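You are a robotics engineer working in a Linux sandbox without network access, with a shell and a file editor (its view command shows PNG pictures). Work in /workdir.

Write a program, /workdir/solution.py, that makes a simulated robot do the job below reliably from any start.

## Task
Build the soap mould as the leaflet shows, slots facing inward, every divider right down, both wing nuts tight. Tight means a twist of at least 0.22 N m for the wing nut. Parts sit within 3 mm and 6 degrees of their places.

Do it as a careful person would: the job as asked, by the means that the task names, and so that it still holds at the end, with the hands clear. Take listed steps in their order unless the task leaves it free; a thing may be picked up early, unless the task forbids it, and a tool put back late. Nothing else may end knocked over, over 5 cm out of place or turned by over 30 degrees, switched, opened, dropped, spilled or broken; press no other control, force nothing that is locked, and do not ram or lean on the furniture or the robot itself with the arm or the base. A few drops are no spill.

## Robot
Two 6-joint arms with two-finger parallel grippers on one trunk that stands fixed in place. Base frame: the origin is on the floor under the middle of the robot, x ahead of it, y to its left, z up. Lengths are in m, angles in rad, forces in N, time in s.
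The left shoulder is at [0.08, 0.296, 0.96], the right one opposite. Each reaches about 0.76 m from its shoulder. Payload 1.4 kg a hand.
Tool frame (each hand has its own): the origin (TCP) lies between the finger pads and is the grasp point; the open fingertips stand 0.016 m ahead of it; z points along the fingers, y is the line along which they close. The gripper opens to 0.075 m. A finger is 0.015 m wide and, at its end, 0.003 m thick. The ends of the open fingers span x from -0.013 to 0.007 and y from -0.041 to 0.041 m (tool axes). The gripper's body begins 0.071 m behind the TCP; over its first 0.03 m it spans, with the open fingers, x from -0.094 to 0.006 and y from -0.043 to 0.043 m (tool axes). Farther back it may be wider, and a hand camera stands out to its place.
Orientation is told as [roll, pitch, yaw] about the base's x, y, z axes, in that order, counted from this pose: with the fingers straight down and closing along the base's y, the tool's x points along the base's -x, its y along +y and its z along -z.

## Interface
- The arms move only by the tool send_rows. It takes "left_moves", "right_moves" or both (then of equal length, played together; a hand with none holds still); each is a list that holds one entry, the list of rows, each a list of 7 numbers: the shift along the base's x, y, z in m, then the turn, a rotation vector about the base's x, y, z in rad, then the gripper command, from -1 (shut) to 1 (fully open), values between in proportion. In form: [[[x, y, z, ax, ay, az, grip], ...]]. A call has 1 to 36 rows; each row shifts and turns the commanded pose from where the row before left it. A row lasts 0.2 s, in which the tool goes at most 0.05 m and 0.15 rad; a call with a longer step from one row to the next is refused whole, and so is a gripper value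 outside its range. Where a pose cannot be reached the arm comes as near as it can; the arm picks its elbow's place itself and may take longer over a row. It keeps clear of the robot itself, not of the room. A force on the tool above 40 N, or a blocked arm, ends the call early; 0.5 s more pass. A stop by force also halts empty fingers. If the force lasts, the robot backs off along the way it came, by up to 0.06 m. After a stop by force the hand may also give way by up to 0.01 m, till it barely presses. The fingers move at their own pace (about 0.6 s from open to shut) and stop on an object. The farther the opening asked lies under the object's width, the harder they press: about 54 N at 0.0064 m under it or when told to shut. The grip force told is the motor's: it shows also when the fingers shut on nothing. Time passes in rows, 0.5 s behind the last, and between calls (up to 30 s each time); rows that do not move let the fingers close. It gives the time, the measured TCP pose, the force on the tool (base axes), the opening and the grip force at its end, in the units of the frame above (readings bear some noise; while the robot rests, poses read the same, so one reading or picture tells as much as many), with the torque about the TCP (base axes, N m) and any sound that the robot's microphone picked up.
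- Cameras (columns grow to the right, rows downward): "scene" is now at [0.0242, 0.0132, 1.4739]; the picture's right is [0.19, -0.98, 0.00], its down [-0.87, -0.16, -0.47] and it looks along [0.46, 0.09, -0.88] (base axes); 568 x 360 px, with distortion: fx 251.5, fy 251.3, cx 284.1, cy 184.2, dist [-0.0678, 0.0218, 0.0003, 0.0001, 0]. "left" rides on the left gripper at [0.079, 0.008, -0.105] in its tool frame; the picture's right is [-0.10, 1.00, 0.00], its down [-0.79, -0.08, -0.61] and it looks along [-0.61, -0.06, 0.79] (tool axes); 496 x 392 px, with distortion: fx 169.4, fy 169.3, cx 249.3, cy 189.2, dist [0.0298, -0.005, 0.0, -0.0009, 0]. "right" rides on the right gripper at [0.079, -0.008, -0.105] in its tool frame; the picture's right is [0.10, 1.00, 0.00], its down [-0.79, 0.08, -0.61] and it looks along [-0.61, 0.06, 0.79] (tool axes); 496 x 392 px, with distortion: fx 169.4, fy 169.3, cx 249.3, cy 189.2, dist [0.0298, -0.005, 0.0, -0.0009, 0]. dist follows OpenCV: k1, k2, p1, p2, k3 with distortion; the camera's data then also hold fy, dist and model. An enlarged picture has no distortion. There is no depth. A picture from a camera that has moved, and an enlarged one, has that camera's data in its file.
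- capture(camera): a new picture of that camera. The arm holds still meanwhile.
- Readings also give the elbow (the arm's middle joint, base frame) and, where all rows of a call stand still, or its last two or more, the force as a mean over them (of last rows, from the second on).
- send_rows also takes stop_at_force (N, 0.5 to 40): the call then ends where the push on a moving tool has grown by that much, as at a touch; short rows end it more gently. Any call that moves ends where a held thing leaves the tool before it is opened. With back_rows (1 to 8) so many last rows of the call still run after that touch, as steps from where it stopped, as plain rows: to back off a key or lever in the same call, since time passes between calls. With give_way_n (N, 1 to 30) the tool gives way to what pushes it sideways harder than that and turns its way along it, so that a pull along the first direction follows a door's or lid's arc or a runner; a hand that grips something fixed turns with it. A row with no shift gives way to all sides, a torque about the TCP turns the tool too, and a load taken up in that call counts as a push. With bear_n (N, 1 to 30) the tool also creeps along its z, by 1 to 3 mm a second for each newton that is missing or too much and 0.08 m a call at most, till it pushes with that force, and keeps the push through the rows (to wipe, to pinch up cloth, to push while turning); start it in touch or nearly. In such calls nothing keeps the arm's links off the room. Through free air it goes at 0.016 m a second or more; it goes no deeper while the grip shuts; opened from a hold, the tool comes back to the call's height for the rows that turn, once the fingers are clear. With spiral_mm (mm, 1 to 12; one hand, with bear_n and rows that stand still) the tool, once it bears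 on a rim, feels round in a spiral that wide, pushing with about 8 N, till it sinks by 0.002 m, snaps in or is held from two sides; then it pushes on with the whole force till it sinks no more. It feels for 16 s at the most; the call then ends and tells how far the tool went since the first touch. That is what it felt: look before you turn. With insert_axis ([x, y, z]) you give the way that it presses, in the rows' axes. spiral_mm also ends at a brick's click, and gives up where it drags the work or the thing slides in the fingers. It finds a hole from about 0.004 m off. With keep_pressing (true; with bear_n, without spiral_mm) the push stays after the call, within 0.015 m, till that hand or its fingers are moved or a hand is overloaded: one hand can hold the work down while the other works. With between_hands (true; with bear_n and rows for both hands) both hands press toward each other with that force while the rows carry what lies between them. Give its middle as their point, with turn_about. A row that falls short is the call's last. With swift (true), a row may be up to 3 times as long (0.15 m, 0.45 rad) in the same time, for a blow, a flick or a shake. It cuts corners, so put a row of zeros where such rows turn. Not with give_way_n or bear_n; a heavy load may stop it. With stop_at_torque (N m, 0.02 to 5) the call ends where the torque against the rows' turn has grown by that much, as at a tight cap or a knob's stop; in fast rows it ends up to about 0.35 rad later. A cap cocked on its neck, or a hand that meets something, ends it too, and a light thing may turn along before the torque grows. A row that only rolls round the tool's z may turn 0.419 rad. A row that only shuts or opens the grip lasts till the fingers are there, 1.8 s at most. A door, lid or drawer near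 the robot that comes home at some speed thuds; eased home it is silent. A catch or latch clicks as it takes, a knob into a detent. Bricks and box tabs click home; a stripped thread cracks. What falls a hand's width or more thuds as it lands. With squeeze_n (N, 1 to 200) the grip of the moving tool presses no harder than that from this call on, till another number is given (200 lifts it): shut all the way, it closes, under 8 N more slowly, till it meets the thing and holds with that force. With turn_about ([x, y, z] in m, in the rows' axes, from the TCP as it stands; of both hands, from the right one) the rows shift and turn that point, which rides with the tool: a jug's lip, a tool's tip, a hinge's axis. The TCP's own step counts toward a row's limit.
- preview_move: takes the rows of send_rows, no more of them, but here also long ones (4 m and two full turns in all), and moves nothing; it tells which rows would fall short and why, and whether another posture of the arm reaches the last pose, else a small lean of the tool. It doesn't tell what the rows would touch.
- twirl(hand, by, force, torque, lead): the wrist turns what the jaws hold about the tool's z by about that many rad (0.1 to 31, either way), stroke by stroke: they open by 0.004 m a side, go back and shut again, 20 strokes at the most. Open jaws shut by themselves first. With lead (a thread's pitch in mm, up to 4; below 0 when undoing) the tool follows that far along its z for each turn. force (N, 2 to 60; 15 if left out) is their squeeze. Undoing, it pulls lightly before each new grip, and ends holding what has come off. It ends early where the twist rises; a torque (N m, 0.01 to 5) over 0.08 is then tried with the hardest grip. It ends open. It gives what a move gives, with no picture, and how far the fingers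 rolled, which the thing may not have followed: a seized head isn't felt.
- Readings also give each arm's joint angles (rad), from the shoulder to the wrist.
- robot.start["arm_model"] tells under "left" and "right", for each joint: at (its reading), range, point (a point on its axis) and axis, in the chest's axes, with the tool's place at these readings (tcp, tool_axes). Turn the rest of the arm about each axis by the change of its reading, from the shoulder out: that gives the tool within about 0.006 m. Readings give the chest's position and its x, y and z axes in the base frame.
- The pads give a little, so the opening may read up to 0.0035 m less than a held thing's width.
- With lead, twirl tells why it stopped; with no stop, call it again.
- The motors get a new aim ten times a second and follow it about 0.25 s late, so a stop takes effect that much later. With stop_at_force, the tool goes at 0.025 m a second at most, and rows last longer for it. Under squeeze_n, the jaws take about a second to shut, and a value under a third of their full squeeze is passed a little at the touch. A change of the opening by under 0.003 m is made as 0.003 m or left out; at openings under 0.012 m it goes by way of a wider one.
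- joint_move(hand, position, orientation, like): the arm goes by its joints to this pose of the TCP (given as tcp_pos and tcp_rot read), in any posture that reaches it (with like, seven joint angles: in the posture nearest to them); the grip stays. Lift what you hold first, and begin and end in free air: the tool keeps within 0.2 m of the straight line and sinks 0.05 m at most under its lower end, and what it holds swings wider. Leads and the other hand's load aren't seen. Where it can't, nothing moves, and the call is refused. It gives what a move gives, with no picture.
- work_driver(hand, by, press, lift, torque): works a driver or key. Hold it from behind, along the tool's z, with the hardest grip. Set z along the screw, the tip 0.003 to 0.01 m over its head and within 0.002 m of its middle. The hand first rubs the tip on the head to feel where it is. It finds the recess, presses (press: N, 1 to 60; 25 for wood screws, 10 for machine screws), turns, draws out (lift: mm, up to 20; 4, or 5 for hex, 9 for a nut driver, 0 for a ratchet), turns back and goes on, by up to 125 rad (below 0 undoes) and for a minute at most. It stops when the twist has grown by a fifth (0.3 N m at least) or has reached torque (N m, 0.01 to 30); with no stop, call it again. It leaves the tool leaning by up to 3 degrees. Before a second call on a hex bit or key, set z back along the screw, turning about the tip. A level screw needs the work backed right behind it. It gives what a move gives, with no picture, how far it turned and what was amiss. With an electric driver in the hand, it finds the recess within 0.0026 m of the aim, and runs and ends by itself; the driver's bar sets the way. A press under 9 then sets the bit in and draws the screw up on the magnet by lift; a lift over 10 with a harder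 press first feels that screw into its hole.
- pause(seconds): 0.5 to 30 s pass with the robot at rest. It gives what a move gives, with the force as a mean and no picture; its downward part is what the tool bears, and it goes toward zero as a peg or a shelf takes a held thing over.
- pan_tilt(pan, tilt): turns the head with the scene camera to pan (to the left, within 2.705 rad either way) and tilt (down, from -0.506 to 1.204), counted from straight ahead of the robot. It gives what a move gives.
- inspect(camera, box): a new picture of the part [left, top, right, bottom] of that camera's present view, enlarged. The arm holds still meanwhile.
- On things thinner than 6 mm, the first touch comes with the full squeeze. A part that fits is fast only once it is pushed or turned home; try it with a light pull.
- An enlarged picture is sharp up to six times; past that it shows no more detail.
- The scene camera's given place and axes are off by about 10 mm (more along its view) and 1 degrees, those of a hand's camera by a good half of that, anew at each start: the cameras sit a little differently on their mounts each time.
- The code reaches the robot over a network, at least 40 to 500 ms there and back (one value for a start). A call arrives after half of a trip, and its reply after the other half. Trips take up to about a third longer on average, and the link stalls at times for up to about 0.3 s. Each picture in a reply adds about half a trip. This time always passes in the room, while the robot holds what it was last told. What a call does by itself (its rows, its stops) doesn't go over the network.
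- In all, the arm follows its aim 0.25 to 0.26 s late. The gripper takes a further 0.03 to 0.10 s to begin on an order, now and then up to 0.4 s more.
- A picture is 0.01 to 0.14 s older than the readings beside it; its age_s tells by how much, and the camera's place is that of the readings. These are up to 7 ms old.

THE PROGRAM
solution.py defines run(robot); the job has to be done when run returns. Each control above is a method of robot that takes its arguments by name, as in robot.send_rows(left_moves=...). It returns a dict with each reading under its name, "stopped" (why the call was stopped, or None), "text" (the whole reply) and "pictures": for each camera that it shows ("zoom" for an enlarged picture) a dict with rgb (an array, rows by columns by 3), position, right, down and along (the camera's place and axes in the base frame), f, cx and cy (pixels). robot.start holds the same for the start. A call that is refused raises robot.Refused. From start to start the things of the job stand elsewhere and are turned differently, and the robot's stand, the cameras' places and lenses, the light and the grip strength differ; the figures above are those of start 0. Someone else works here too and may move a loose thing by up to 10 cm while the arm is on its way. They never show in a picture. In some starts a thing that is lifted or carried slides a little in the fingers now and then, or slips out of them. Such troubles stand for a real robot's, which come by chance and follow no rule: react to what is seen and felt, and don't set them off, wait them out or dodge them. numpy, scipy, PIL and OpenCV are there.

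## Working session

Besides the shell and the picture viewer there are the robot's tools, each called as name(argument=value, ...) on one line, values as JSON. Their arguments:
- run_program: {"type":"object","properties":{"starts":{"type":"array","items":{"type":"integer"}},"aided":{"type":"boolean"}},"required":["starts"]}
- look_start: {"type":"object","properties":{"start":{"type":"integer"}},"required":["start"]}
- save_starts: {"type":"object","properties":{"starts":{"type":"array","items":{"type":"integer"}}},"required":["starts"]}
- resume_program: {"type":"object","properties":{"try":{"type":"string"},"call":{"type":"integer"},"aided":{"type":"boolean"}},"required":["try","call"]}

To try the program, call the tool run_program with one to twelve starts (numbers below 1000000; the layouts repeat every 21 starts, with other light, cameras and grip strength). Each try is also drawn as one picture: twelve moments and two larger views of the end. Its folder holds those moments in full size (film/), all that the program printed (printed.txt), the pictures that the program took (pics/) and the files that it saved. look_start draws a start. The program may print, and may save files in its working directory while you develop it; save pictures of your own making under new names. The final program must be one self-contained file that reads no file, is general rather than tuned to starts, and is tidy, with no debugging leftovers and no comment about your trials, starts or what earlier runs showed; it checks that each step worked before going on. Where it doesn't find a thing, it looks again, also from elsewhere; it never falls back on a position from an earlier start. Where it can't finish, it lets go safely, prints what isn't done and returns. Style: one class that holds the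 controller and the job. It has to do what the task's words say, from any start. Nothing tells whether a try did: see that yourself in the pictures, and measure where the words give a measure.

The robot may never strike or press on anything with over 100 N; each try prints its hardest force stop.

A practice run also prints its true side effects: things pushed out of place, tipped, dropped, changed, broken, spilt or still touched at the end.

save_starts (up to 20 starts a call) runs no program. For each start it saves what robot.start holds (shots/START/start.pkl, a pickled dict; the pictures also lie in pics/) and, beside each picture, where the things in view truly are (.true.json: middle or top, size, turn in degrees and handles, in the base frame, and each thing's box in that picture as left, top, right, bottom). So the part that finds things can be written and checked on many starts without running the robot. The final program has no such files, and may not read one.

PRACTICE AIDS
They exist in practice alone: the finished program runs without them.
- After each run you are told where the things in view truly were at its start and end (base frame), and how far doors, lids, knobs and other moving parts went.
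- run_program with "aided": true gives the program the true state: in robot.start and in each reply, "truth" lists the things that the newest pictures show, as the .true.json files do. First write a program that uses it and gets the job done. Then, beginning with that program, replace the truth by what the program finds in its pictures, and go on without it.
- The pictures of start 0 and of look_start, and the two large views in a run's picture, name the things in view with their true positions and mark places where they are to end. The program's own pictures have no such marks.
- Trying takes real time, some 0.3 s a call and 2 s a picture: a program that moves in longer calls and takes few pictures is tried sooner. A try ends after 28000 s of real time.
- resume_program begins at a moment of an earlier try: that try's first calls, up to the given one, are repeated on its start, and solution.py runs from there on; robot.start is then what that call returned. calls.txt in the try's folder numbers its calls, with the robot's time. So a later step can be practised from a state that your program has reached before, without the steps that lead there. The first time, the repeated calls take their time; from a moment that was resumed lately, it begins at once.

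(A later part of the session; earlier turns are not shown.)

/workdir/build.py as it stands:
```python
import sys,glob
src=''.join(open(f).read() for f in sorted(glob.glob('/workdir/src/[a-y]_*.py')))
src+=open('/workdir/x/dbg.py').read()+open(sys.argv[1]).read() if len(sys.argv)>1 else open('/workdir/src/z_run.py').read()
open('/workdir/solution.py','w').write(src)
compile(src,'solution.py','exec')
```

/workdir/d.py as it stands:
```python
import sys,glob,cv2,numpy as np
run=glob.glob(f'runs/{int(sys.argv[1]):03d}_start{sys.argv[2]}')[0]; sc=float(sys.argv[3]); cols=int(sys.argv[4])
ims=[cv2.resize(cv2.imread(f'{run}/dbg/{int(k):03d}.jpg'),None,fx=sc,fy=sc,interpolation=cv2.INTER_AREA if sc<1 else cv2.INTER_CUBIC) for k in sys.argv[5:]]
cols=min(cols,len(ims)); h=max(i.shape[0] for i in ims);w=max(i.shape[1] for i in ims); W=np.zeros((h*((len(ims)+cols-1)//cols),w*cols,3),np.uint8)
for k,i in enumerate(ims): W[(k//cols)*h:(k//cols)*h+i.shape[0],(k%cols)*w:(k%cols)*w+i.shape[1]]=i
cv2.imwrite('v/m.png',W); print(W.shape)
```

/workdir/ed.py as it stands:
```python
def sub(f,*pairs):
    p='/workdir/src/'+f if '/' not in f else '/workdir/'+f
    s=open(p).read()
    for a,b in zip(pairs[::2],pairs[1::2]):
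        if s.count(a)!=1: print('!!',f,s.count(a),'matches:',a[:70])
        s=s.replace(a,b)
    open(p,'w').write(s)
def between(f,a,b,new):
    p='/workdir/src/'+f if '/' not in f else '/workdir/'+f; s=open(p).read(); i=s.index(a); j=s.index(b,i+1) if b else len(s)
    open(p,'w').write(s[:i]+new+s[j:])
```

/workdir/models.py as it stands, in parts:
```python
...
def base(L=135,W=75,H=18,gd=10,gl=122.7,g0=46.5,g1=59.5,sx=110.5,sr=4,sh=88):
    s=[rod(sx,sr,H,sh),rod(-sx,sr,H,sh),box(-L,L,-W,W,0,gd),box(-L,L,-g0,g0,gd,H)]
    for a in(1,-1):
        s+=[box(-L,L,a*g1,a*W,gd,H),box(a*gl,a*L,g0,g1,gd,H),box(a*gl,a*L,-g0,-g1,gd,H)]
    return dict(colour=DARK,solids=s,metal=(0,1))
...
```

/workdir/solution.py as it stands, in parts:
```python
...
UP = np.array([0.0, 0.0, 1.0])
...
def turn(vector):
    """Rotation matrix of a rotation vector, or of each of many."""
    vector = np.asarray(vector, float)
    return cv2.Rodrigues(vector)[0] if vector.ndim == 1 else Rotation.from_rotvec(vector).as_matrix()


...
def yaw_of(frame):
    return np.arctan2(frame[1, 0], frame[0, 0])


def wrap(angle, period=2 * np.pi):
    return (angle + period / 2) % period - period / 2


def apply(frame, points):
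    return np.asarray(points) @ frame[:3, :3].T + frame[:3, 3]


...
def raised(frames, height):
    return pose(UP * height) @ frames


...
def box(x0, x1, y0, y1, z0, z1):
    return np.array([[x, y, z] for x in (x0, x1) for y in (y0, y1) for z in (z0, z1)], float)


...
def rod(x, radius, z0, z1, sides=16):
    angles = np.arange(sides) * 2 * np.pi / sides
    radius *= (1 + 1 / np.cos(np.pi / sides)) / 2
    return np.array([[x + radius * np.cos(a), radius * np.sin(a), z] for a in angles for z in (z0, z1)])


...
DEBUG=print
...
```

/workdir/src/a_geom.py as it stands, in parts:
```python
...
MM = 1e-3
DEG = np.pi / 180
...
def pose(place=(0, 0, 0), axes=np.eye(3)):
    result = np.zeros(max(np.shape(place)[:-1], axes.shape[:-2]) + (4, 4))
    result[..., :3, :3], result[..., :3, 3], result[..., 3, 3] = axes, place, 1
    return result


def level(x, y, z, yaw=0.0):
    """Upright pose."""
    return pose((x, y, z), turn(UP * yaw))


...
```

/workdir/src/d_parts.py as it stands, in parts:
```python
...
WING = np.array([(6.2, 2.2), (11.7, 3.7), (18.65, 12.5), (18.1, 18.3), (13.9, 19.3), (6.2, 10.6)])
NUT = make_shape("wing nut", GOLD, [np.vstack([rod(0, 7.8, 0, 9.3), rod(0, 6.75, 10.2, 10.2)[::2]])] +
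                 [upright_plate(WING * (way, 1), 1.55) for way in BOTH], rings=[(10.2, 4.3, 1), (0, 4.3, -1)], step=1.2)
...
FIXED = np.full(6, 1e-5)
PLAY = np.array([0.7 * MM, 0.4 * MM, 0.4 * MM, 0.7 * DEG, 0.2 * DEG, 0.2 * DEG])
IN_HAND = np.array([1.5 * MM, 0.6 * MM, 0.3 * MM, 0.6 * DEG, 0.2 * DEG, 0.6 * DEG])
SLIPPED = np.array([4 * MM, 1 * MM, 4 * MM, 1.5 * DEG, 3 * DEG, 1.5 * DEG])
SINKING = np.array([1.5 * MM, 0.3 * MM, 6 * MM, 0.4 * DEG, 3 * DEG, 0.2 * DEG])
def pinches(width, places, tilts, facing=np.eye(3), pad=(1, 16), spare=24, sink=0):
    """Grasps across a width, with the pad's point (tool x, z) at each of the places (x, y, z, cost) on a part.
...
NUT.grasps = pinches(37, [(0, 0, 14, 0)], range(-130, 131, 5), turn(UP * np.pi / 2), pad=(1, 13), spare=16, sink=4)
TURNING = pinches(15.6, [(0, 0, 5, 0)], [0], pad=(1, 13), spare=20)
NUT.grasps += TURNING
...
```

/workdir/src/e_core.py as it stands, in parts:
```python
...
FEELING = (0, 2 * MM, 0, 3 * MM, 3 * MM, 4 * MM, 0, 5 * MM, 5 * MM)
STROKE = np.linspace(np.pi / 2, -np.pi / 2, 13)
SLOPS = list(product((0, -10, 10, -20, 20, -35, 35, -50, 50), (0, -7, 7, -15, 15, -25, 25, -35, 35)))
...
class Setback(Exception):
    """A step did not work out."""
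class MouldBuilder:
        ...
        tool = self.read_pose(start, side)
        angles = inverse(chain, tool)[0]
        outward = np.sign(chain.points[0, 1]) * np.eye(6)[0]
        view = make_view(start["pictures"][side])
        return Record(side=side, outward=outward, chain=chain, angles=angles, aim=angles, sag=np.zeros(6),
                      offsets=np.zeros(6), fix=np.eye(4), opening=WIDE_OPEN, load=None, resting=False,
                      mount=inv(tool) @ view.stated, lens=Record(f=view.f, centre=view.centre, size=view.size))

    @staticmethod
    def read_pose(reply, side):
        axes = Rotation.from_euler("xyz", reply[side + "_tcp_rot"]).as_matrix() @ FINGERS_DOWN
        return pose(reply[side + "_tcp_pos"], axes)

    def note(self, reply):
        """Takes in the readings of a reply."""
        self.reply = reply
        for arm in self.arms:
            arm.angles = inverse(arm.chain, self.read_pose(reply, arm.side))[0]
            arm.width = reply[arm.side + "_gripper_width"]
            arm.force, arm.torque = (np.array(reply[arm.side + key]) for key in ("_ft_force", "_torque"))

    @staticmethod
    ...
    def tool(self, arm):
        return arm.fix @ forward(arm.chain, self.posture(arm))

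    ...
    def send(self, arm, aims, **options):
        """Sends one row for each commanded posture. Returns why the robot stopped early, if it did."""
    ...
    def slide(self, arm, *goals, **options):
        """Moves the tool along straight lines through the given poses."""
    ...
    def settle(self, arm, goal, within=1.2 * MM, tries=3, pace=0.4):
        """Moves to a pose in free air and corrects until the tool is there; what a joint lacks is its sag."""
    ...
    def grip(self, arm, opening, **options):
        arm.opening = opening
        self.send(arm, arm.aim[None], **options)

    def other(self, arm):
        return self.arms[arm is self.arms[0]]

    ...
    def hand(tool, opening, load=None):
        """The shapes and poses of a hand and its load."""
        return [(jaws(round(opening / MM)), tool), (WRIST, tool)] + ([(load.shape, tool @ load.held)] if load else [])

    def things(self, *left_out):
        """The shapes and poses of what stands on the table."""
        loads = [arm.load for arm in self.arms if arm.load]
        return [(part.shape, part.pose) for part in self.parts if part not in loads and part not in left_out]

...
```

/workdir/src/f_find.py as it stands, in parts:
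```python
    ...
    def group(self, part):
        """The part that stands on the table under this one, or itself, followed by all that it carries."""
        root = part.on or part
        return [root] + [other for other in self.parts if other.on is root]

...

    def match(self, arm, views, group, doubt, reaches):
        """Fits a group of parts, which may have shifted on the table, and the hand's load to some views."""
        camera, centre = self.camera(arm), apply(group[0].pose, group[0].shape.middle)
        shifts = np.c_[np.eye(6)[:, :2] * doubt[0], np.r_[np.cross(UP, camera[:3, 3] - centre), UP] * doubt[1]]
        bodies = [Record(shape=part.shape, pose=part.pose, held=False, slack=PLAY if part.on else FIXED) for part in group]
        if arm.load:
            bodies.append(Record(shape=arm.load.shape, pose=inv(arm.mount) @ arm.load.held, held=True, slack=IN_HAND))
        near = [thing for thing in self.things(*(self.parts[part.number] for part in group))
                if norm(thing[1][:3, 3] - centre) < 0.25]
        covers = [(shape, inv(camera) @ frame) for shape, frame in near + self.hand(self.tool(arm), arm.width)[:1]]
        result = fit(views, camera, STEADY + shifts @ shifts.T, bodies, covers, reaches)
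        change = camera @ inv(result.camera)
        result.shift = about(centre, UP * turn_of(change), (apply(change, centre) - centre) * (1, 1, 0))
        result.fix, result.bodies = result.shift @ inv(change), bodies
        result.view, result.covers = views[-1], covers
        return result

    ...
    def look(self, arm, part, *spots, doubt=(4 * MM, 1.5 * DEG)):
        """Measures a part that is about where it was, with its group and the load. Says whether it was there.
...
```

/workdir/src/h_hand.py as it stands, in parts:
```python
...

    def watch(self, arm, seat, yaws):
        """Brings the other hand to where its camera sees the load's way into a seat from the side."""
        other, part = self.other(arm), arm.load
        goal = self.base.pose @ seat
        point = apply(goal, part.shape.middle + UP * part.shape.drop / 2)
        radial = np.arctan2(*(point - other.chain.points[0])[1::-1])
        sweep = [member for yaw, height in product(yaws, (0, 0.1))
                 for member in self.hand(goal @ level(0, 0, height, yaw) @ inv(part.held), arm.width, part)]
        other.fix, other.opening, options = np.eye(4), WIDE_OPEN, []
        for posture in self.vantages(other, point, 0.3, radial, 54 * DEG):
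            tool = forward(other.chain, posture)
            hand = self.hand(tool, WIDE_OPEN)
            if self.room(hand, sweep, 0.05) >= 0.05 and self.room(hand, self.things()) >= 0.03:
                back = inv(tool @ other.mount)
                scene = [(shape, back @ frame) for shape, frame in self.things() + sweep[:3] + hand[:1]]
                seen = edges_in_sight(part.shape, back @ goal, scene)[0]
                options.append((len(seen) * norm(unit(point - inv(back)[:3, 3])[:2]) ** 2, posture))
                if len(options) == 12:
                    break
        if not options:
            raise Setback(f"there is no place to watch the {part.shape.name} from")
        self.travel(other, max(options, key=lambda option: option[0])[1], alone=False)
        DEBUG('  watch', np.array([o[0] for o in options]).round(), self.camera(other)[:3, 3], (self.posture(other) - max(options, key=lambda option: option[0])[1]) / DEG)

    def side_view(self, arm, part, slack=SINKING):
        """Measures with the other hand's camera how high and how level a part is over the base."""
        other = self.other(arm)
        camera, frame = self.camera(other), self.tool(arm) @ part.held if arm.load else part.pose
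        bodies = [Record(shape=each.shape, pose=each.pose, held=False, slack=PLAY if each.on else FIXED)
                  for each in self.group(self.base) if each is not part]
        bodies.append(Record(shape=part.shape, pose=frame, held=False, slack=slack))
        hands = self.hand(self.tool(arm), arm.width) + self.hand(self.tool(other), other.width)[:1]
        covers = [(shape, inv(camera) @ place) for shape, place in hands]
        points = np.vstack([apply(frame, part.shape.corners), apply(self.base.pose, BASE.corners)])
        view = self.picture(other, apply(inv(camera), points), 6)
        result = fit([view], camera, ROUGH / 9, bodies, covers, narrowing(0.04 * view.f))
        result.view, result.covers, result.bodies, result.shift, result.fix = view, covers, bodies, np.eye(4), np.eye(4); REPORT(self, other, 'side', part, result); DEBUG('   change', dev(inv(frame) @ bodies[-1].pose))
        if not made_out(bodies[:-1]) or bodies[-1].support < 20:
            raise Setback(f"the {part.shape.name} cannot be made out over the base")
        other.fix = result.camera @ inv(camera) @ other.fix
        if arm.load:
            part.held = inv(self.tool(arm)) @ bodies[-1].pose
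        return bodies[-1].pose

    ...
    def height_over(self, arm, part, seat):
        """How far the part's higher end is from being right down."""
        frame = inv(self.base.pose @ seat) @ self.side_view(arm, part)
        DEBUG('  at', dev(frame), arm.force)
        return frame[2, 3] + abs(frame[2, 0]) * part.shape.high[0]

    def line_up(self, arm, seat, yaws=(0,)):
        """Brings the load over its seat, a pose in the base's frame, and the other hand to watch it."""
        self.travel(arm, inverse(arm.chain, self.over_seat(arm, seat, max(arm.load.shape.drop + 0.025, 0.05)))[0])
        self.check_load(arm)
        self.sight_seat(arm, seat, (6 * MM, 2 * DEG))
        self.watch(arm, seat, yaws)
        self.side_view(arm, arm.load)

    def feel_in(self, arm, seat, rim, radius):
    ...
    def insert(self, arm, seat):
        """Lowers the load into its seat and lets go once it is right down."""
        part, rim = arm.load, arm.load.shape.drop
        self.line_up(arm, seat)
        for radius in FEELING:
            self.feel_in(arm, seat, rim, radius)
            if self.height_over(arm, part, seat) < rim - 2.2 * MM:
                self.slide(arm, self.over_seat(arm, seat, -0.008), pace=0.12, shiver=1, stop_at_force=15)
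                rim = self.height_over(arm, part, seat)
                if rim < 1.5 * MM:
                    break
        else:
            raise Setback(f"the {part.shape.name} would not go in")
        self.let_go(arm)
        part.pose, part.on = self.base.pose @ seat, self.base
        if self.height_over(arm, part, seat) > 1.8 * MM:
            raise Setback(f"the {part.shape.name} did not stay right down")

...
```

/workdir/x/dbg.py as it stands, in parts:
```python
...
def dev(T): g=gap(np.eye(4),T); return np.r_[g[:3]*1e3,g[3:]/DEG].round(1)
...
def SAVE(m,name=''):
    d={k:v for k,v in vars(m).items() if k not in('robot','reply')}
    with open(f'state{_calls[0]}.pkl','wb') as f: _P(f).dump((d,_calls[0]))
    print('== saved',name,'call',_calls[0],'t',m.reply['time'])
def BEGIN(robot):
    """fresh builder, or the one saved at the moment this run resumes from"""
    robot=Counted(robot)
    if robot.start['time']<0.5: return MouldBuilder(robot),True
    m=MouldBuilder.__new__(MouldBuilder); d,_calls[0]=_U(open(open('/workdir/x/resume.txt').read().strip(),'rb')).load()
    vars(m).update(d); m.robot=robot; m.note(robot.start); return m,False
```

resume_program(try="023_start0", call=613, aided=true)

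```text
start 0: the program ran to its end; ended at 1066 s after 24 calls; force stops 0; side effects: mould nut is still touched; picture: runs/024_start0/film.png
truly, at the start (base frame, m): mould base middle [0.509, 0.13, 0.784], turned -90.0 degrees; long mould side middle [0.327, 0.382, 0.764], turned 92.0 degrees; short mould end middle [0.462, 0.316, 0.76], turned -31.0 degrees; clamp bar middle [0.351, 0.126, 0.748], turned 139.0 degrees; long mould side middle [0.65, 0.533, 0.764], turned 178.0 degrees; short mould end middle [0.625, 0.277, 0.76], turned -76.0 degrees; clamp bar middle [0.539, 0.411, 0.748], turned 6.0 degrees; long divider middle [0.584, -0.161, 0.764], turned -58.0 degrees; cross divider middle [0.498, -0.215, 0.773], turned -58.0 degrees; cross divider middle [0.526, -0.197, 0.773], turned -58.0 degrees; cross divider middle [0.555, -0.179, 0.773], turned -58.0 degrees; wing nut middle [0.384, 0.007, 0.747], turned 160.0 degrees; wing nut middle [0.429, -0.157, 0.747], turned -32.0 degrees; divider block middle [0.541, -0.188, 0.747], turned -58.0 degrees
truly, at the end (base frame, m): mould base middle [0.362, 0.034, 0.784], turned -88.0 degrees; long mould side middle [0.309, 0.032, 0.778], turned -88.0 degrees; short mould end middle [0.365, -0.058, 0.782], turned 2.0 degrees; clamp bar middle [0.359, 0.144, 0.804], turned 92.0 degrees; long mould side middle [0.416, 0.035, 0.778], turned 92.0 degrees; short mould end middle [0.36, 0.125, 0.782], turned -178.0 degrees; clamp bar middle [0.366, -0.075, 0.804], turned -89.0 degrees; long divider middle [0.363, 0.033, 0.78], turned 92.0 degrees; cross divider middle [0.364, -0.011, 0.789], turned 2.0 degrees; cross divider middle [0.363, 0.033, 0.789], turned 2.0 degrees; cross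 divider middle [0.362, 0.078, 0.789], turned 1.0 degrees; wing nut middle [0.366, -0.076, 0.829], turned 126.0 degrees; wing nut middle [0.429, -0.157, 0.747], turned -32.0 degrees; divider block middle [0.536, -0.191, 0.747], turned -57.0 degrees; leaflet middle [0.794, 0.028, 0.873], turned -100.0 degrees
0 leaflet [0.79 0.02 0.74] 1.0 0
1 base [0.36 0.03 0.74] 0.9999999999999969 0
2 divider block [ 0.54 -0.2   0.74] 0.9999999999999978 0
3 long divider [0.36 0.03 0.76] 0.9999954864091908 0
4 cross divider [0.36 0.07 0.76] 0.9999730915905105 0
5 cross divider [0.36 0.03 0.76] 0.999976390124827 0
6 cross divider [ 0.36 -0.02  0.76] 0.9999998535459887 0
7 long side [0.31 0.03 0.75] 0.9999978171266981 0
8 long side [0.41 0.03 0.75] 0.9998177684592252 0
9 clamp bar [0.36 0.14 0.8 ] 0.9999908489555199 0
10 clamp bar [ 0.36 -0.08  0.8 ] 0.9999999999999969 0
11 short end [ 0.36 -0.06  0.76] 0.9999704782229926 0
12 short end [0.36 0.12 0.76] 0.9999982099283886 0
13 wing nut [ 0.33 -0.22  0.74] 0.9999999999999999 0
14 wing nut [ 0.43 -0.16  0.75] 6.123233995736766e-17 2
plan wing nut [5.55 8.25] right slop (0, 0) tip [ 1.  0. 18.] tilt [0, 0] to [361.45 -81.68 812.  ] 36
#1 look r NUT z5.5 0.76/174 shift [ 4.  -1.1  0.3] fix [-2.4 -0.   0. ]
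#2 look r NUT z6.0 0.69/172 shift [0.2 0.1 0.7] fix [-0.   0.1  0.1]
  approach miss [-0.5  0.  -0.2  0.1  0.  -0. ] [-0.8  0.2  0.3]
  width 0.0139 0.0156
#3 load r NUT z5.5 0.78/131 shift [0. 0. 0.] fix [0. 0. 0.] held [-0.4  0.  -0.9  0.5  0.6  0. ]
#4 load r NUT z5.5 0.72/132 shift [0. 0. 0.] fix [0. 0. 0.] held [-0.2 -0.1  0.7  0.4 -0.7  0.4]
#5 look r BASE z1.8 0.92/289 0.82/63 0.88/113 0.60/93 0.73/117 1.00/44 0.98/169 0.94/190 0.86/224 0.85/42 0.98/111 0.97/143 shift [2.3 1.  0.2] fix [ 0.6  0.1 -0.2] held [ 0.  -0.3 -0.1 -0.2  0.  -0.2]
  watch [114.  72.  53.   0.  37.  60.  73.   0.  31.  28.  37.] [0.16 0.18 1.  ] [ 0.1   0.21 -0.45  0.11 -0.29 -0.02]
#6 side l NUT z2.2 1.00/197 0.93/102 0.92/114 0.91/116 0.86/115 0.94/124 0.99/163 0.83/69 0.92/230 0.64/116 1.00/64 0.77/119 shift [0. 0. 0.] fix [0. 0. 0.]
   change [ 0.2 -0.3 -2.8  0.1  0.8 -0. ]
== saved lined call 629 t 1053.9
#7 look r BASE z5.9 0.67/89 0.65/57 0.00/0 0.00/0 0.31/46 0.79/51 0.00/0 0.00/0 0.51/222 0.94/49 0.00/0 0.71/224 shift [ 0.7 -1.1 -0.1] fix [ 0.1  0.1 -0. ] held [ 1.2  0.8  0.2 -0.1  0.  -0. ]
  from [-0.   0.4 17.1  0.1 -0.   0.1]
#8 side l NUT z2.3 1.00/181 0.95/101 0.92/112 0.89/113 0.89/122 0.96/125 0.99/163 0.84/70 0.90/220 0.72/117 0.80/62 1.00/156 shift [0. 0. 0.] fix [0. 0. 0.]
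   change [ 0.6 -0.5  0.5  0.2 -0.5 -0. ]
  at [ 0.7 -0.1  8.7  0.3 -0.5 -0.2] [-1.  -0.3 -0.4]
== saved set call 637 t 1066.1
```

```bash
cd /workdir && python3 d.py 024 0 1 3 2 4 5 6 7 8 && cat > x/e8.py <<'E'
def run(robot):
    m,fresh=BEGIN(robot)
    arm=next(a for a in m.arms if a.load); part=arm.load; seat0=m.seat@level(0,0,0,-STROKE[0])
    def at(h,yaw): return m.base.pose@seat0@level(0,0,h,yaw)@inv(part.held)
    def show(t):
        f=inv(m.base.pose@seat0)@m.tool(arm)@part.held
        print(t,dev(f),'F',arm.force,'T',arm.torque,'lag',((arm.aim-arm.angles)/DEG).round(1),'w',round(arm.width*1e3,1),m.reply['stopped'],[l for l in m.reply['text'].split('\n') if 'sound' in l or 'heard' in l])
    for h in (3,-1,-4):
        m.slide(arm,at(h*MM,STROKE[0]),pace=0.06,shiver=1); show(f'h{h}')
    h=m.height_over(arm,part,m.seat)
    for k in range(3):
        for j in range(0,12,4):
            m.slide(arm,*[at(h-0.005,y) for y in STROKE[j+1:j+5]],pace=1); show(f's{k}.{j}')
        seat=seat0@level(0,0,0,STROKE[-1]); h=m.height_over(arm,part,seat)
        m.slide(arm,at(h,STROKE[-1]),pace=.3,shiver=1)
        m.grip(arm,0.052)
        m.slide(arm,*[at(h,y) for y in STROKE[::-1]],pace=1); show('back')
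        m.grip(arm,0); show('shut'); SAVE(m,'stroke')
E
python3 build.py x/e8.py && echo /workdir/runs/024_start0/state637.pkl > x/resume.txt
```

```text
(776, 1488, 3)
```

View /workdir/v/m.png

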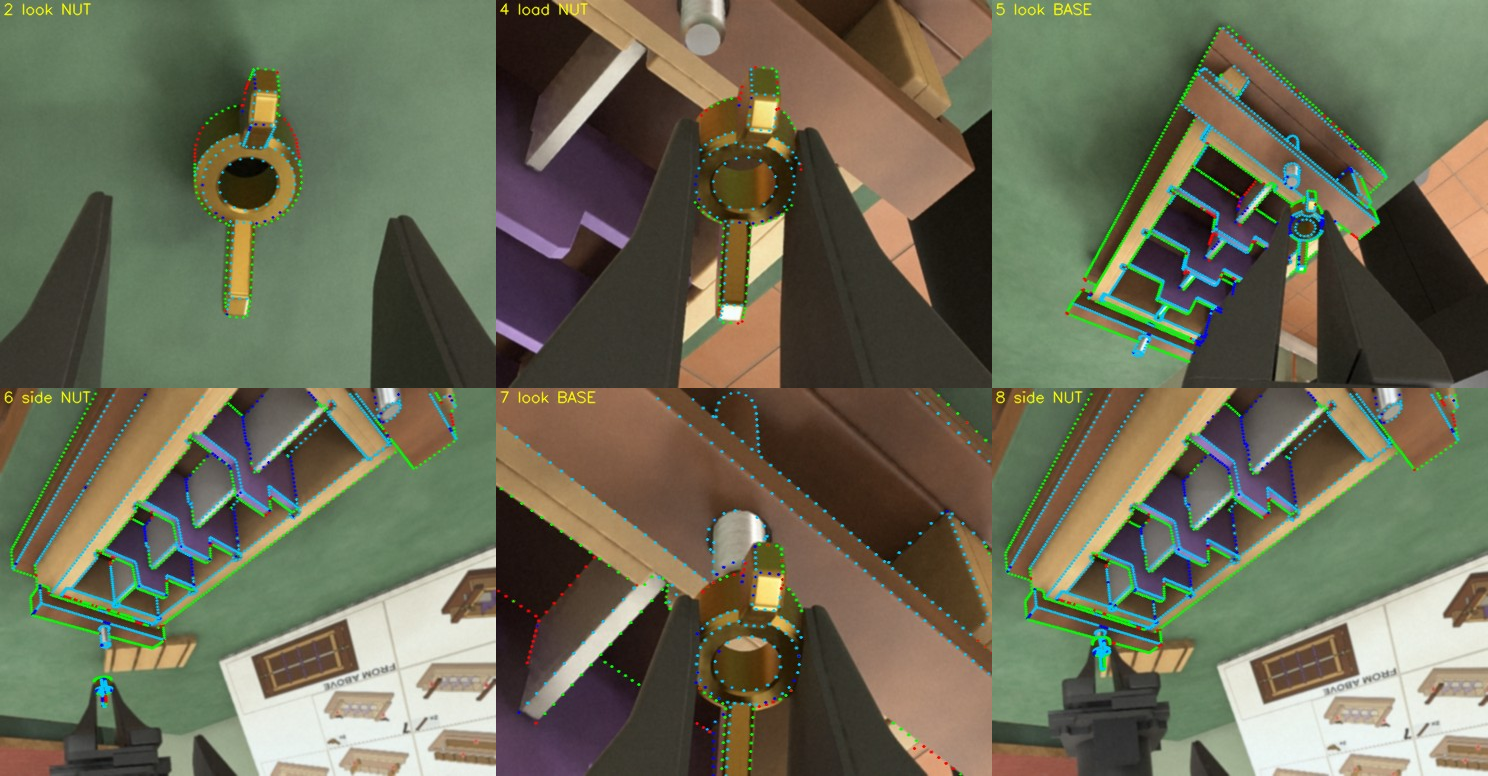

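resume_program(try="024_start0", call=637, aided=true)

```text
start 0: the program ran to its end; ended at 1132 s after 28 calls; force stops 0; side effects: mould nut is still touched; picture: runs/025_start0/film.png
truly, at the start (base frame, m): mould base middle [0.509, 0.13, 0.784], turned -90.0 degrees; long mould side middle [0.327, 0.382, 0.764], turned 92.0 degrees; short mould end middle [0.462, 0.316, 0.76], turned -31.0 degrees; clamp bar middle [0.351, 0.126, 0.748], turned 139.0 degrees; long mould side middle [0.65, 0.533, 0.764], turned 178.0 degrees; short mould end middle [0.625, 0.277, 0.76], turned -76.0 degrees; clamp bar middle [0.539, 0.411, 0.748], turned 6.0 degrees; long divider middle [0.584, -0.161, 0.764], turned -58.0 degrees; cross divider middle [0.498, -0.215, 0.773], turned -58.0 degrees; cross divider middle [0.526, -0.197, 0.773], turned -58.0 degrees; cross divider middle [0.555, -0.179, 0.773], turned -58.0 degrees; wing nut middle [0.384, 0.007, 0.747], turned 160.0 degrees; wing nut middle [0.429, -0.157, 0.747], turned -32.0 degrees; divider block middle [0.541, -0.188, 0.747], turned -58.0 degrees
truly, at the end (base frame, m): mould base middle [0.362, 0.034, 0.784], turned -88.0 degrees; long mould side middle [0.309, 0.032, 0.778], turned -88.0 degrees; short mould end middle [0.365, -0.058, 0.782], turned 2.0 degrees; clamp bar middle [0.359, 0.144, 0.804], turned 91.0 degrees; long mould side middle [0.416, 0.035, 0.778], turned 92.0 degrees; short mould end middle [0.36, 0.125, 0.782], turned -178.0 degrees; clamp bar middle [0.366, -0.076, 0.804], turned -89.0 degrees; long divider middle [0.363, 0.033, 0.78], turned 92.0 degrees; cross divider middle [0.364, -0.011, 0.789], turned 2.0 degrees; cross divider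 middle [0.363, 0.033, 0.789], turned 2.0 degrees; cross divider middle [0.362, 0.078, 0.789], turned 1.0 degrees; wing nut middle [0.366, -0.076, 0.828], turned -52.0 degrees; wing nut middle [0.429, -0.157, 0.747], turned -32.0 degrees; divider block middle [0.536, -0.191, 0.747], turned -57.0 degrees; leaflet middle [0.794, 0.028, 0.873], turned -100.0 degrees
2.2 -0.3  1.3] T [ 0.13 -0.14  0.05] lag [ 0.4 -0.4  1.  -1.2 -0.1  0.4] w 13.9 None []
#2 side l NUT z2.3 1.00/173 0.98/110 0.91/116 0.90/114 0.90/123 0.90/123 0.97/171 0.80/68 0.93/228 0.28/105 0.89/65 0.73/132 shift [0. 0. 0.] fix [0. 0. 0.]
   change [-0.2  0.1 -0.1  0.   0.6 -0. ]
  at [-0.9 -0.3  8.1 -0.8  1.1  0.9] [ 2.2 -0.3  1.3]
back [-0.  -1.2  7.8 -0.1  0.2 89.5] F [ 1.8  2.1 -0.6] T [-0.09  0.   -0.07] lag [ 0.4 -0.1 -0.5  0.9  0.5 -1.1] w 51.9 None []
shut [ 0.2 -1.3  8.3 -0.3  0.1 89.6] F [ 0.3 -0.2  0.6] T [ 0.02  0.14 -0.06] lag [ 0.4  0.1 -0.7  1.1  0.5 -1. ] w 13.9 None []
== saved stroke call 649 t 1092.7
s1.0 [-3.2 -1.2  8.  -0.5  0.8 30.7] F [1.5 1.2 1.3] T [0.07 0.2  0.11] lag [ 0.1  0.5 -0.5 -0.4  1.  -0.2] w 13.9 None []
s1.4 [ -3.5   1.5   7.7  -0.1   1.7 -29. ] F [0.1 0.8 0.9] T [ 0.19 -0.09  0.04] lag [ 0.1 -0.6  1.1 -1.9  0.1  0.1] w 13.9 None []
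s1.8 [ -0.7   3.2   7.1   0.3   1.7 -89.1] F [-1.  -0.7  1.2] T [0.04 0.01 0.1 ] lag [ 0.3 -0.6  1.  -1.2 -0.8  0.3] w 13.9 None []
#3 side l NUT z2.3 1.00/168 0.97/107 0.93/119 0.90/114 0.89/124 0.92/125 0.97/166 0.79/67 0.93/226 0.31/109 0.89/67 0.79/129 shift [0. 0. 0.] fix [0. 0. 0.]
   change [-0.1  0.2  1.8 -0.   0.5  0. ]
  at [-3.2 -0.5  8.9 -0.9  1.8  0.9] [-1.  -0.7  1.2]
back [-0.1 -1.7  8.4 -0.2  0.4 89.3] F [1.5 1.  0.1] T [-0.02  0.01 -0.04] lag [ 0.4 -0.2 -0.6  0.9  0.7 -1.2] w 51.9 None []
shut [-0.2 -1.3  8.2 -0.1  0.2 89.6] F [ 2.1  0.8 -0.1] T [-0.08  0.19 -0.04] lag [ 0.4 -0.1 -0.7  1.1  0.5 -0.9] w 14.1 None []
== saved stroke call 657 t 1112.3
s2.0 [-3.2 -1.3  7.7 -0.4  0.9 30.6] F [3.7 1.3 1.4] T [0.03 0.25 0.11] lag [ 0.1  0.3 -0.3 -0.4  0.9 -0.2] w 14.1 None []
s2.4 [ -3.4   1.5   7.4  -0.    1.6 -29. ] F [-0.3 -0.8  0.7] T [ 0.26 -0.09  0.04] lag [ 0.2 -0.6  0.9 -1.6  0.   0.2] w 14.1 None []
s2.8 [ -0.8   3.2   6.6   0.    1.7 -89.2] F [-3.7 -1.5  0.9] T [ 0.07 -0.14  0.11] lag [ 0.3 -0.7  0.9 -1.1 -0.6  0.1] w 14.1 None []
#4 side l NUT z2.3 1.00/163 0.97/111 0.92/114 0.90/113 0.85/120 0.90/124 0.97/170 0.73/65 0.93/223 0.26/104 0.89/67 0.71/117 shift [0. 0. 0.] fix [0. 0. 0.]
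   change [-0.2  0.2  1.7 -0.   0.1  0. ]
  at [-3.4 -0.6  8.3 -1.1  1.2  0.8] [-3.7 -1.5  0.9]
back [ 0.1 -1.9  7.4 -0.1  0.3 89.5] F [ 1.8  2.8 -0.2] T [-0.05  0.04 -0.08] lag [ 0.5 -0.2 -0.5  0.9  0.5 -0.9] w 52.1 None []
shut [-0.2 -2.1  7.6 -0.1  0.2 89.8] F [ 0.6  0.1 -1.1] T [-0.04  0.15 -0.05] lag [ 0.5 -0.  -0.8  1.1  0.5 -0.7] w 14.1 None []
== saved stroke call 665 t 1132.1
```

```bash
cd /workdir && sed 's/shift \[0. 0. 0.\] fix \[0. 0. 0.\]//' runs/025_start0/printed.txt | cut -c1-200 | head -24
```

```text
h3 [ 0.4  0.6  8.1  0.1 -0.6 89.8] F [0.2 1.4 2. ] T [-0.02  0.1  -0.02] lag [ 0.4  0.8 -0.4  0.3 -0.1 -0.8] w 13.9 None []
h-1 [ 0.4  0.5  8.  -0.3 -0.3 89.8] F [-0.8  0.8  2.8] T [-0.02  0.14 -0.03] lag [ 0.2  1.1 -0.1 -0.4  0.4 -1. ] w 13.9 None []
h-4 [ 0.4  0.6  7.8 -0.4 -0.3 89.7] F [-1.1 -0.4  5.4] T [-0.01  0.11  0.  ] lag [ 0.1  1.5  0.1 -0.8  0.4 -1.1] w 13.9 None []
#1 side l NUT z2.3 1.00/173 0.92/101 0.92/117 0.91/112 0.92/119 0.92/125 0.97/162 0.78/67 0.93/226 0.79/124 1.00/63 0.77/148 
   change [-0.  -0.1  0.9  0.  -0.9 -0. ]
  at [ 0.6 -0.5  8.7 -0.5 -0.8 -0.2] [-1.1 -0.4  5.4]
s0.0 [-0.7 -0.   9.  -0.2  0.3 30.7] F [-2.2 -2.5 -0.4] T [0.04 0.02 0.06] lag [ 0.1  0.5 -0.1 -0.2  0.6 -0.2] w 13.9 None []
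s0.4 [ -0.6  -0.1   8.8  -0.3   0.8 -29. ] F [2.2 1.1 2.3] T [0.04 0.05 0.09] lag [ 0.1 -0.3  1.  -1.2  0.5  0.1] w 13.9 None []
s0.8 [ -0.4   0.7   8.2  -0.2   1.1 -89.1] F [ 2.2 -0.3  1.3] T [ 0.13 -0.14  0.05] lag [ 0.4 -0.4  1.  -1.2 -0.1  0.4] w 13.9 None []
#2 side l NUT z2.3 1.00/173 0.98/110 0.91/116 0.90/114 0.90/123 0.90/123 0.97/171 0.80/68 0.93/228 0.28/105 0.89/65 0.73/132 
   change [-0.2  0.1 -0.1  0.   0.6 -0. ]
  at [-0.9 -0.3  8.1 -0.8  1.1  0.9] [ 2.2 -0.3  1.3]
back [-0.  -1.2  7.8 -0.1  0.2 89.5] F [ 1.8  2.1 -0.6] T [-0.09  0.   -0.07] lag [ 0.4 -0.1 -0.5  0.9  0.5 -1.1] w 51.9 None []
shut [ 0.2 -1.3  8.3 -0.3  0.1 89.6] F [ 0.3 -0.2  0.6] T [ 0.02  0.14 -0.06] lag [ 0.4  0.1 -0.7  1.1  0.5 -1. ] w 13.9 None []
== saved stroke call 649 t 1092.7
s1.0 [-3.2 -1.2  8.  -0.5  0.8 30.7] F [1.5 1.2 1.3] T [0.07 0.2  0.11] lag [ 0.1  0.5 -0.5 -0.4  1.  -0.2] w 13.9 None []
s1.4 [ -3.5   1.5   7.7  -0.1   1.7 -29. ] F [0.1 0.8 0.9] T [ 0.19 -0.09  0.04] lag [ 0.1 -0.6  1.1 -1.9  0.1  0.1] w 13.9 None []
s1.8 [ -0.7   3.2   7.1   0.3   1.7 -89.1] F [-1.  -0.7  1.2] T [0.04 0.01 0.1 ] lag [ 0.3 -0.6  1.  -1.2 -0.8  0.3] w 13.9 None []
#3 side l NUT z2.3 1.00/168 0.97/107 0.93/119 0.90/114 0.89/124 0.92/125 0.97/166 0.79/67 0.93/226 0.31/109 0.89/67 0.79/129 
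   change [-0.1  0.2  1.8 -0.   0.5  0. ]
  at [-3.2 -0.5  8.9 -0.9  1.8  0.9] [-1.  -0.7  1.2]
back [-0.1 -1.7  8.4 -0.2  0.4 89.3] F [1.5 1.  0.1] T [-0.02  0.01 -0.04] lag [ 0.4 -0.2 -0.6  0.9  0.7 -1.2] w 51.9 None []
shut [-0.2 -1.3  8.2 -0.1  0.2 89.6] F [ 2.1  0.8 -0.1] T [-0.08  0.19 -0.04] lag [ 0.4 -0.1 -0.7  1.1  0.5 -0.9] w 14.1 None []
== saved stroke call 657 t 1112.3
```

```bash
cd /workdir && cat > x/e8.py <<'E'
def run(robot):
    m,fresh=BEGIN(robot)
    arm=next(a for a in m.arms if a.load); part=arm.load; seat0=m.seat@level(0,0,0,-STROKE[0]); other=m.other(arm)
    def at(h,yaw): return m.base.pose@seat0@level(0,0,h,yaw)@inv(part.held)
    def show(t):
        f=inv(m.base.pose@seat0)@m.tool(arm)@part.held
        print(t,dev(f),'F',arm.force,'Tz',arm.torque[2],'lag',((arm.aim-arm.angles)/DEG).round(1)[[0,5]],'w',round(arm.width*1e3,1),m.reply['stopped'])
    def truth():
        r=m.robot.capture(camera=other.side)
        t=r['truth']; t=t['things'] if isinstance(t,dict) else t
        return [{k:v for k,v in x.items() if k not in('box','size','name')} for x in t if x['name']=='wing nut' and x['centre'][2]>0.8]
    h=7*MM
    for k in range(14):
        ys=np.linspace(STROKE[0],STROKE[-1],13)
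        stop=m.slide(arm,*[at(h-0.004,y) for y in ys[1:]],pace=0.5 if k<5 else 0.25,stop_at_torque=0.2); show(f's{k}')
        print('   ',truth())
        if stop: SAVE(m,'stopped'); print(m.reply['text']); break
        h=(inv(m.base.pose@seat0)@m.tool(arm)@part.held)[2,3]
        m.slide(arm,at(h,STROKE[-1]),pace=.3)
        m.grip(arm,0.052)
        m.slide(arm,*[at(h,y) for y in STROKE[::-1]],pace=1); m.settle(arm,at(h,STROKE[0])); show('back')
        m.grip(arm,0); SAVE(m,'stroke')
E
python3 build.py x/e8.py && echo /workdir/runs/025_start0/state665.pkl > x/resume.txt
```

```text
(no output)
```

resume_program(try="025_start0", call=665, aided=true)

```text
start 0: the program ran to its end; ended at 1277 s after 48 calls; force stops 0; side effects: mould bar is still touched; mould nut is still touched; mould side is still touched; mould bar is still touched; picture: runs/026_start0/film.png
truly, at the start (base frame, m): mould base middle [0.509, 0.13, 0.784], turned -90.0 degrees; long mould side middle [0.327, 0.382, 0.764], turned 92.0 degrees; short mould end middle [0.462, 0.316, 0.76], turned -31.0 degrees; clamp bar middle [0.351, 0.126, 0.748], turned 139.0 degrees; long mould side middle [0.65, 0.533, 0.764], turned 178.0 degrees; short mould end middle [0.625, 0.277, 0.76], turned -76.0 degrees; clamp bar middle [0.539, 0.411, 0.748], turned 6.0 degrees; long divider middle [0.584, -0.161, 0.764], turned -58.0 degrees; cross divider middle [0.498, -0.215, 0.773], turned -58.0 degrees; cross divider middle [0.526, -0.197, 0.773], turned -58.0 degrees; cross divider middle [0.555, -0.179, 0.773], turned -58.0 degrees; wing nut middle [0.384, 0.007, 0.747], turned 160.0 degrees; wing nut middle [0.429, -0.157, 0.747], turned -32.0 degrees; divider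 block middle [0.541, -0.188, 0.747], turned -58.0 degrees
truly, at the end (base frame, m): mould base middle [0.282, -0.092, 0.783], turned 16.0 degrees; long mould side middle [0.297, -0.144, 0.778], turned 16.0 degrees; short mould end middle [0.371, -0.069, 0.785], turned 105.0 degrees; clamp bar middle [0.176, -0.122, 0.8], turned -174.0 degrees; long mould side middle [0.268, -0.042, 0.776], turned -164.0 degrees; short mould end middle [0.193, -0.118, 0.777], turned -74.0 degrees; clamp bar middle [0.388, -0.063, 0.809], turned 25.0 degrees; long divider middle [0.281, -0.094, 0.779], turned -164.0 degrees; cross divider middle [0.324, -0.081, 0.79], turned 106.0 degrees; cross divider middle [0.282, -0.093, 0.788], turned 106.0 degrees; cross divider middle [0.239, -0.105, 0.786], turned 106.0 degrees; wing nut middle [0.387, -0.063, 0.828], turned 139.0 degrees; wing nut middle [0.429, -0.157, 0.747], turned -32.0 degrees; divider block middle [0.536, -0.191, 0.747], turned -57.0 degrees; leaflet middle [0.794, 0.028, 0.873], turned -100.0 degrees
3   1.5   4.    0.2   1.4 -88.9] F [1.3 0.8 1. ] Tz 0.03 lag [0.5 0.7] w 14.1 None
    [{'centre': [0.366, -0.076, 0.826], 'yaw': -51.0, 'tilt': 0, 'foot_top_z': [0.816, 0.836]}]
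back [ 0.   0.1  3.3  0.   0.1 90.2] F [-3.6 -3.6  0.3] Tz -0.03 lag [ 0.3 -0.4] w 52.1 None
== saved stroke call 681 t 1184.2
s2 [  0.2   1.3   2.5   0.1   1.4 -88.8] F [4.4 1.9 1.3] Tz 0.09 lag [0.5 0.9] w 14.1 None
    [{'centre': [0.366, -0.076, 0.826], 'yaw': 128.0, 'tilt': 0, 'foot_top_z': [0.816, 0.836]}]
back [ 0.  -0.4  2.1  0.2 -0.  90.1] F [ 1.   0.3 -0.5] Tz 0.0 lag [ 0.6 -0.1] w 52.1 None
== saved stroke call 691 t 1212.9
s3 [  0.1   1.5   0.8   0.    1.3 -88.8] F [3.3 2.1 0. ] Tz 0.08 lag [0.6 1.1] w 14.1 None
    [{'centre': [0.366, -0.076, 0.825], 'yaw': -52.0, 'tilt': 0, 'foot_top_z': [0.815, 0.835]}]
back [ 7.   4.9  1.4 -0.  -2.1 90.2] F [-1.8  1.9  0.5] Tz -0.08 lag [-0.5 -0.4] w 51.9 None
== saved stroke call 701 t 1242.3
s4 [ -2.5 -27.9   0.4  -4.3  -2.3 -90.4] F [ 2.7 -2.2  3.4] Tz 0.12 lag [1.6 1.2] w 3.0 None
    [{'centre': [0.374, -0.089, 0.824], 'yaw': 127.0, 'tilt': 0, 'foot_top_z': [0.814, 0.834]}]
back [12.3 -8.   0.8 -3.3 -1.5 87.3] F [ 2.8  2.  -2.8] Tz -0.83 lag [ 1.2 -4.9] w 53.2 None
== saved stroke call 711 t 1274.1
s5 [24.5 -3.9  4.5 -4.3 -3.2 78.6] F [ 1.   0.  -1.6] Tz -0.14 lag [0. 0.] w 16.9 stopped in row 11 (right hand): the torque grew by the amount asked; the commanded pose is now the measured one
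    [{'centre': [0.387, -0.063, 0.828], 'yaw': 139.0, 'tilt': 2, 'foot_top_z': [0.817, 0.838]}]
== saved stopped call 713 t 1277.0
time: 1277.0
left_tcp_pos: [0.2261, 0.0785, 0.9823]
left_tcp_rot: [-0.04, -0.812, -0.866]
left_ft_force: [0.3, -0.1, -0.2]
left_torque: [0.01, 0.0, -0.03]
left_gripper_width: 0.0747
left_gripper_force: 0.1
left_joint angles: [0.92, -0.557, 0.0, 2.386, 0.501, 1.569, 0.037]
left_elbow: [-0.0118, 0.3949, 1.184]
right_tcp_pos: [0.3818, -0.0669, 0.8297]
right_tcp_rot: [-0.096, -0.065, 1.939]
right_ft_force: [1.0, 0.0, -1.6]
right_torque: [-0.04, -0.03, -0.14]
right_gripper_width: 0.0169
right_gripper_force: 36.1
right_joint angles: [0.719, 0.552, 0.0, 1.726, 0.75, 1.545, -1.215]
right_elbow: [0.179, -0.1958, 1.1849]
right joints allow a turn about the tool's z of: [3.491, -0.698]
chest position: [-0.0, 0.0, 0.9599]
chest axes: [[1.0, 0.0, 0.0], [0.0, 1.0, 0.0], [0.0, 0.0, 1.0]]
head pan, tilt: [0.187, 1.082]
stopped in row 11 (right hand): the torque grew by the amount asked; the commanded pose is now the measured one
```

```bash
cd /workdir && cat > /tmp/p.py <<'E'
from ed import *
sub('d_parts.py','rod(0, 7.8, 0, 9.3)','rod(0, 7.5, 0, 9.3)','pinches(15.6, [(0, 0, 5, 0)]','pinches(15, [(0, 0, 5.5, 0)]',
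'''IN_HAND =''','''ON_THREAD = np.array([0.3 * MM, 0.3 * MM, 1.5 * MM, 0.3 * DEG, 0.3 * DEG, 8 * DEG])
IN_HAND =''')
sub('f_find.py','''        bodies = [Record(shape=part.shape, pose=part.pose, held=False, slack=PLAY if part.on else FIXED) for part in group]
''','''        bodies = [self.body(part) for part in group]
''','''    def match(self, arm''','''    @staticmethod
    def body(part):
        slack = FIXED if not part.on else ON_THREAD if part.shape is NUT else PLAY
        return Record(shape=part.shape, pose=part.pose, held=False, slack=slack)

    def match(self, arm''')
sub('h_hand.py','''        bodies = [Record(shape=each.shape, pose=each.pose, held=False, slack=PLAY if each.on else FIXED)
                  for each in self.group(self.base) if each is not part]
''','''        bodies = [self.body(each) for each in self.group(self.base) if each is not part]
''','def watch(self, arm, seat, yaws):','def watch(self, arm, seat):',
'''        sweep = [member for yaw, height in product(yaws, (0, 0.1))
                 for member in self.hand(goal @ level(0, 0, height, yaw) @ inv(part.held), arm.width, part)]
''','''        low, high = (self.hand(raised(goal @ inv(part.held), height), arm.width, part) for height in (0, 0.1))
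''','sweep, 0.05)','low + high, 0.05)','self.things() + sweep[:3] + hand','self.things() + low + hand',
'def side_view(self, arm, part, slack=SINKING):','def side_view(self, arm, part):','slack=slack))','slack=SINKING))',
'''seat, yaws=(0,)):
        """Brings the load over its seat, a pose in the base's frame, and the other hand to watch it."""''','''seat):
        """Brings the load over its seat, which is a pose in the base's frame."""''',
'''        self.watch(arm, seat, yaws)
        self.side_view(arm, arm.load)
''','',
'''        self.line_up(arm, seat)
''','''        self.line_up(arm, seat)
        self.watch(arm, seat)
        self.side_view(arm, part)
''')
sub('e_core.py','''STROKE = np''','''NUT_OPEN = 0.052
STROKE = np''')
open('/workdir/src/i_nut.py','a').write('''
    def on_nut(self, seat, height, yaws):
        """The tool's poses on a nut at a height over its seat, for each of some yaws."""
        return self.base.pose @ seat @ pose(UP * height, turn(np.outer(yaws, UP))) @ TURNING[0].tool

    def nut_state(self, arm, part, seat):
        """A nut's height over its seat, and the yaw at which the next stroke can take it."""
        frame = inv(self.base.pose @ seat) @ (self.tool(arm) @ part.held if arm.load else part.pose)
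        return frame[2, 3], wrap(yaw_of(frame) - 15 * DEG, np.pi) + 15 * DEG

    def wind(self, arm, seat, yaws, height, **options):
        """Turns the hand about a stud from its present yaw through the given ones, with or without the nut."""
        held = inv(arm.load.held) if arm.load else TURNING[0].tool
        return self.slide(arm, *self.base.pose @ seat @ pose(UP * height, turn(np.outer(yaws, UP))) @ held, **options)

    def take_nut(self, arm, part, seat):
        """Shuts the jaws, which are open round it, on a nut that is on its stud."""
        now = yaw_of(inv(self.base.pose @ seat) @ self.tool(arm) @ inv(TURNING[0].tool))
        height, yaw = self.nut_state(arm, part, seat)
        self.wind(arm, seat, np.linspace(now, yaw, 9), height + 0.007)
        if not self.look(arm, part, apply(part.pose, box(-0.02, 0.02, -0.02, 0.02, -0.02, 0.02)), doubt=(2.5 * MM, 1 * DEG)):
            raise Setback("the wing nut is not on its stud")
        height, yaw = self.nut_state(arm, part, seat)
        self.settle(arm, self.on_nut(seat, max(height, 2 * MM), [yaw])[0])
        self.grip(arm, 0, squeeze_n=200)
        DEBUG('  nut', round(height * 1e3, 2), round(yaw / DEG), 'width', arm.width)
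        if abs(arm.width - TURNING[0].width + 1 * MM) > 2.5 * MM:
            raise Setback("the jaws did not shut on the wing nut")
        part.held, arm.load = inv(self.tool(arm)) @ self.base.pose @ seat @ level(0, 0, height, yaw), part

    def leave_nut(self, arm, seat):
        part = arm.load
        frame = inv(self.base.pose @ seat) @ self.tool(arm) @ part.held
        self.send(arm, [arm.angles + arm.sag])
        self.grip(arm, NUT_OPEN)
        part.pose = self.base.pose @ seat @ level(0, 0, frame[2, 3], yaw_of(frame))
        part.held, part.on, arm.load = None, self.base, None
''')
E
PYTHONPATH=. python3 /tmp/p.py && cat > x/e8.py <<'E'
def run(robot):
    m,fresh=BEGIN(robot)
    arm=next(a for a in m.arms if a.load); part=arm.load; seat=m.seat@level(0,0,0,-STROKE[0]); other=m.other(arm)
    def show(t):
        f=inv(m.base.pose@seat)@m.tool(arm)@part.held
        print(t,dev(f),'F',arm.force,'Tz',arm.torque[2],'lag',((arm.aim-arm.angles)/DEG).round(1)[[0,5]],'w',round(arm.width*1e3,1),m.reply['stopped'],m.reply['text'].split('\n')[19:])
    def truth():
        r=m.robot.capture(camera=other.side)
        t=r['truth']; t=t['things'] if isinstance(t,dict) else t
        return [(x['name'],x['foot_top_z'][0],x['yaw']) for x in t if x['name']=='wing nut' and x['centre'][2]>0.8 or x['name']=='mould base']
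    for k in range(16):
        h,yaw=m.nut_state(arm,part,seat)
        stop=m.wind(arm,seat,np.linspace(yaw,STROKE[-1],13)[1:],h-0.003,pace=0.7 if h>3*MM else 0.2,stop_at_torque=0.15); show(f's{k}')
        print('   ',truth())
        if stop: break
        m.leave_nut(arm,seat); m.take_nut(arm,part,seat); SAVE(m,'stroke')
    SAVE(m,'stopped')
    h,yaw=m.nut_state(arm,part,seat)
    for d in range(2,30,2):
        m.wind(arm,seat,[yaw-d*DEG],h,pace=0.2); show(f'd{d}')
        if arm.torque[2]>0.55: break
    print('   ',truth())
E
python3 build.py x/e8.py && echo /workdir/runs/024_start0/state637.pkl > x/resume.txt && python3 -c "
import ast;ast.parse(open('solution.py').read());print('ok')"
```

```text
ok
```

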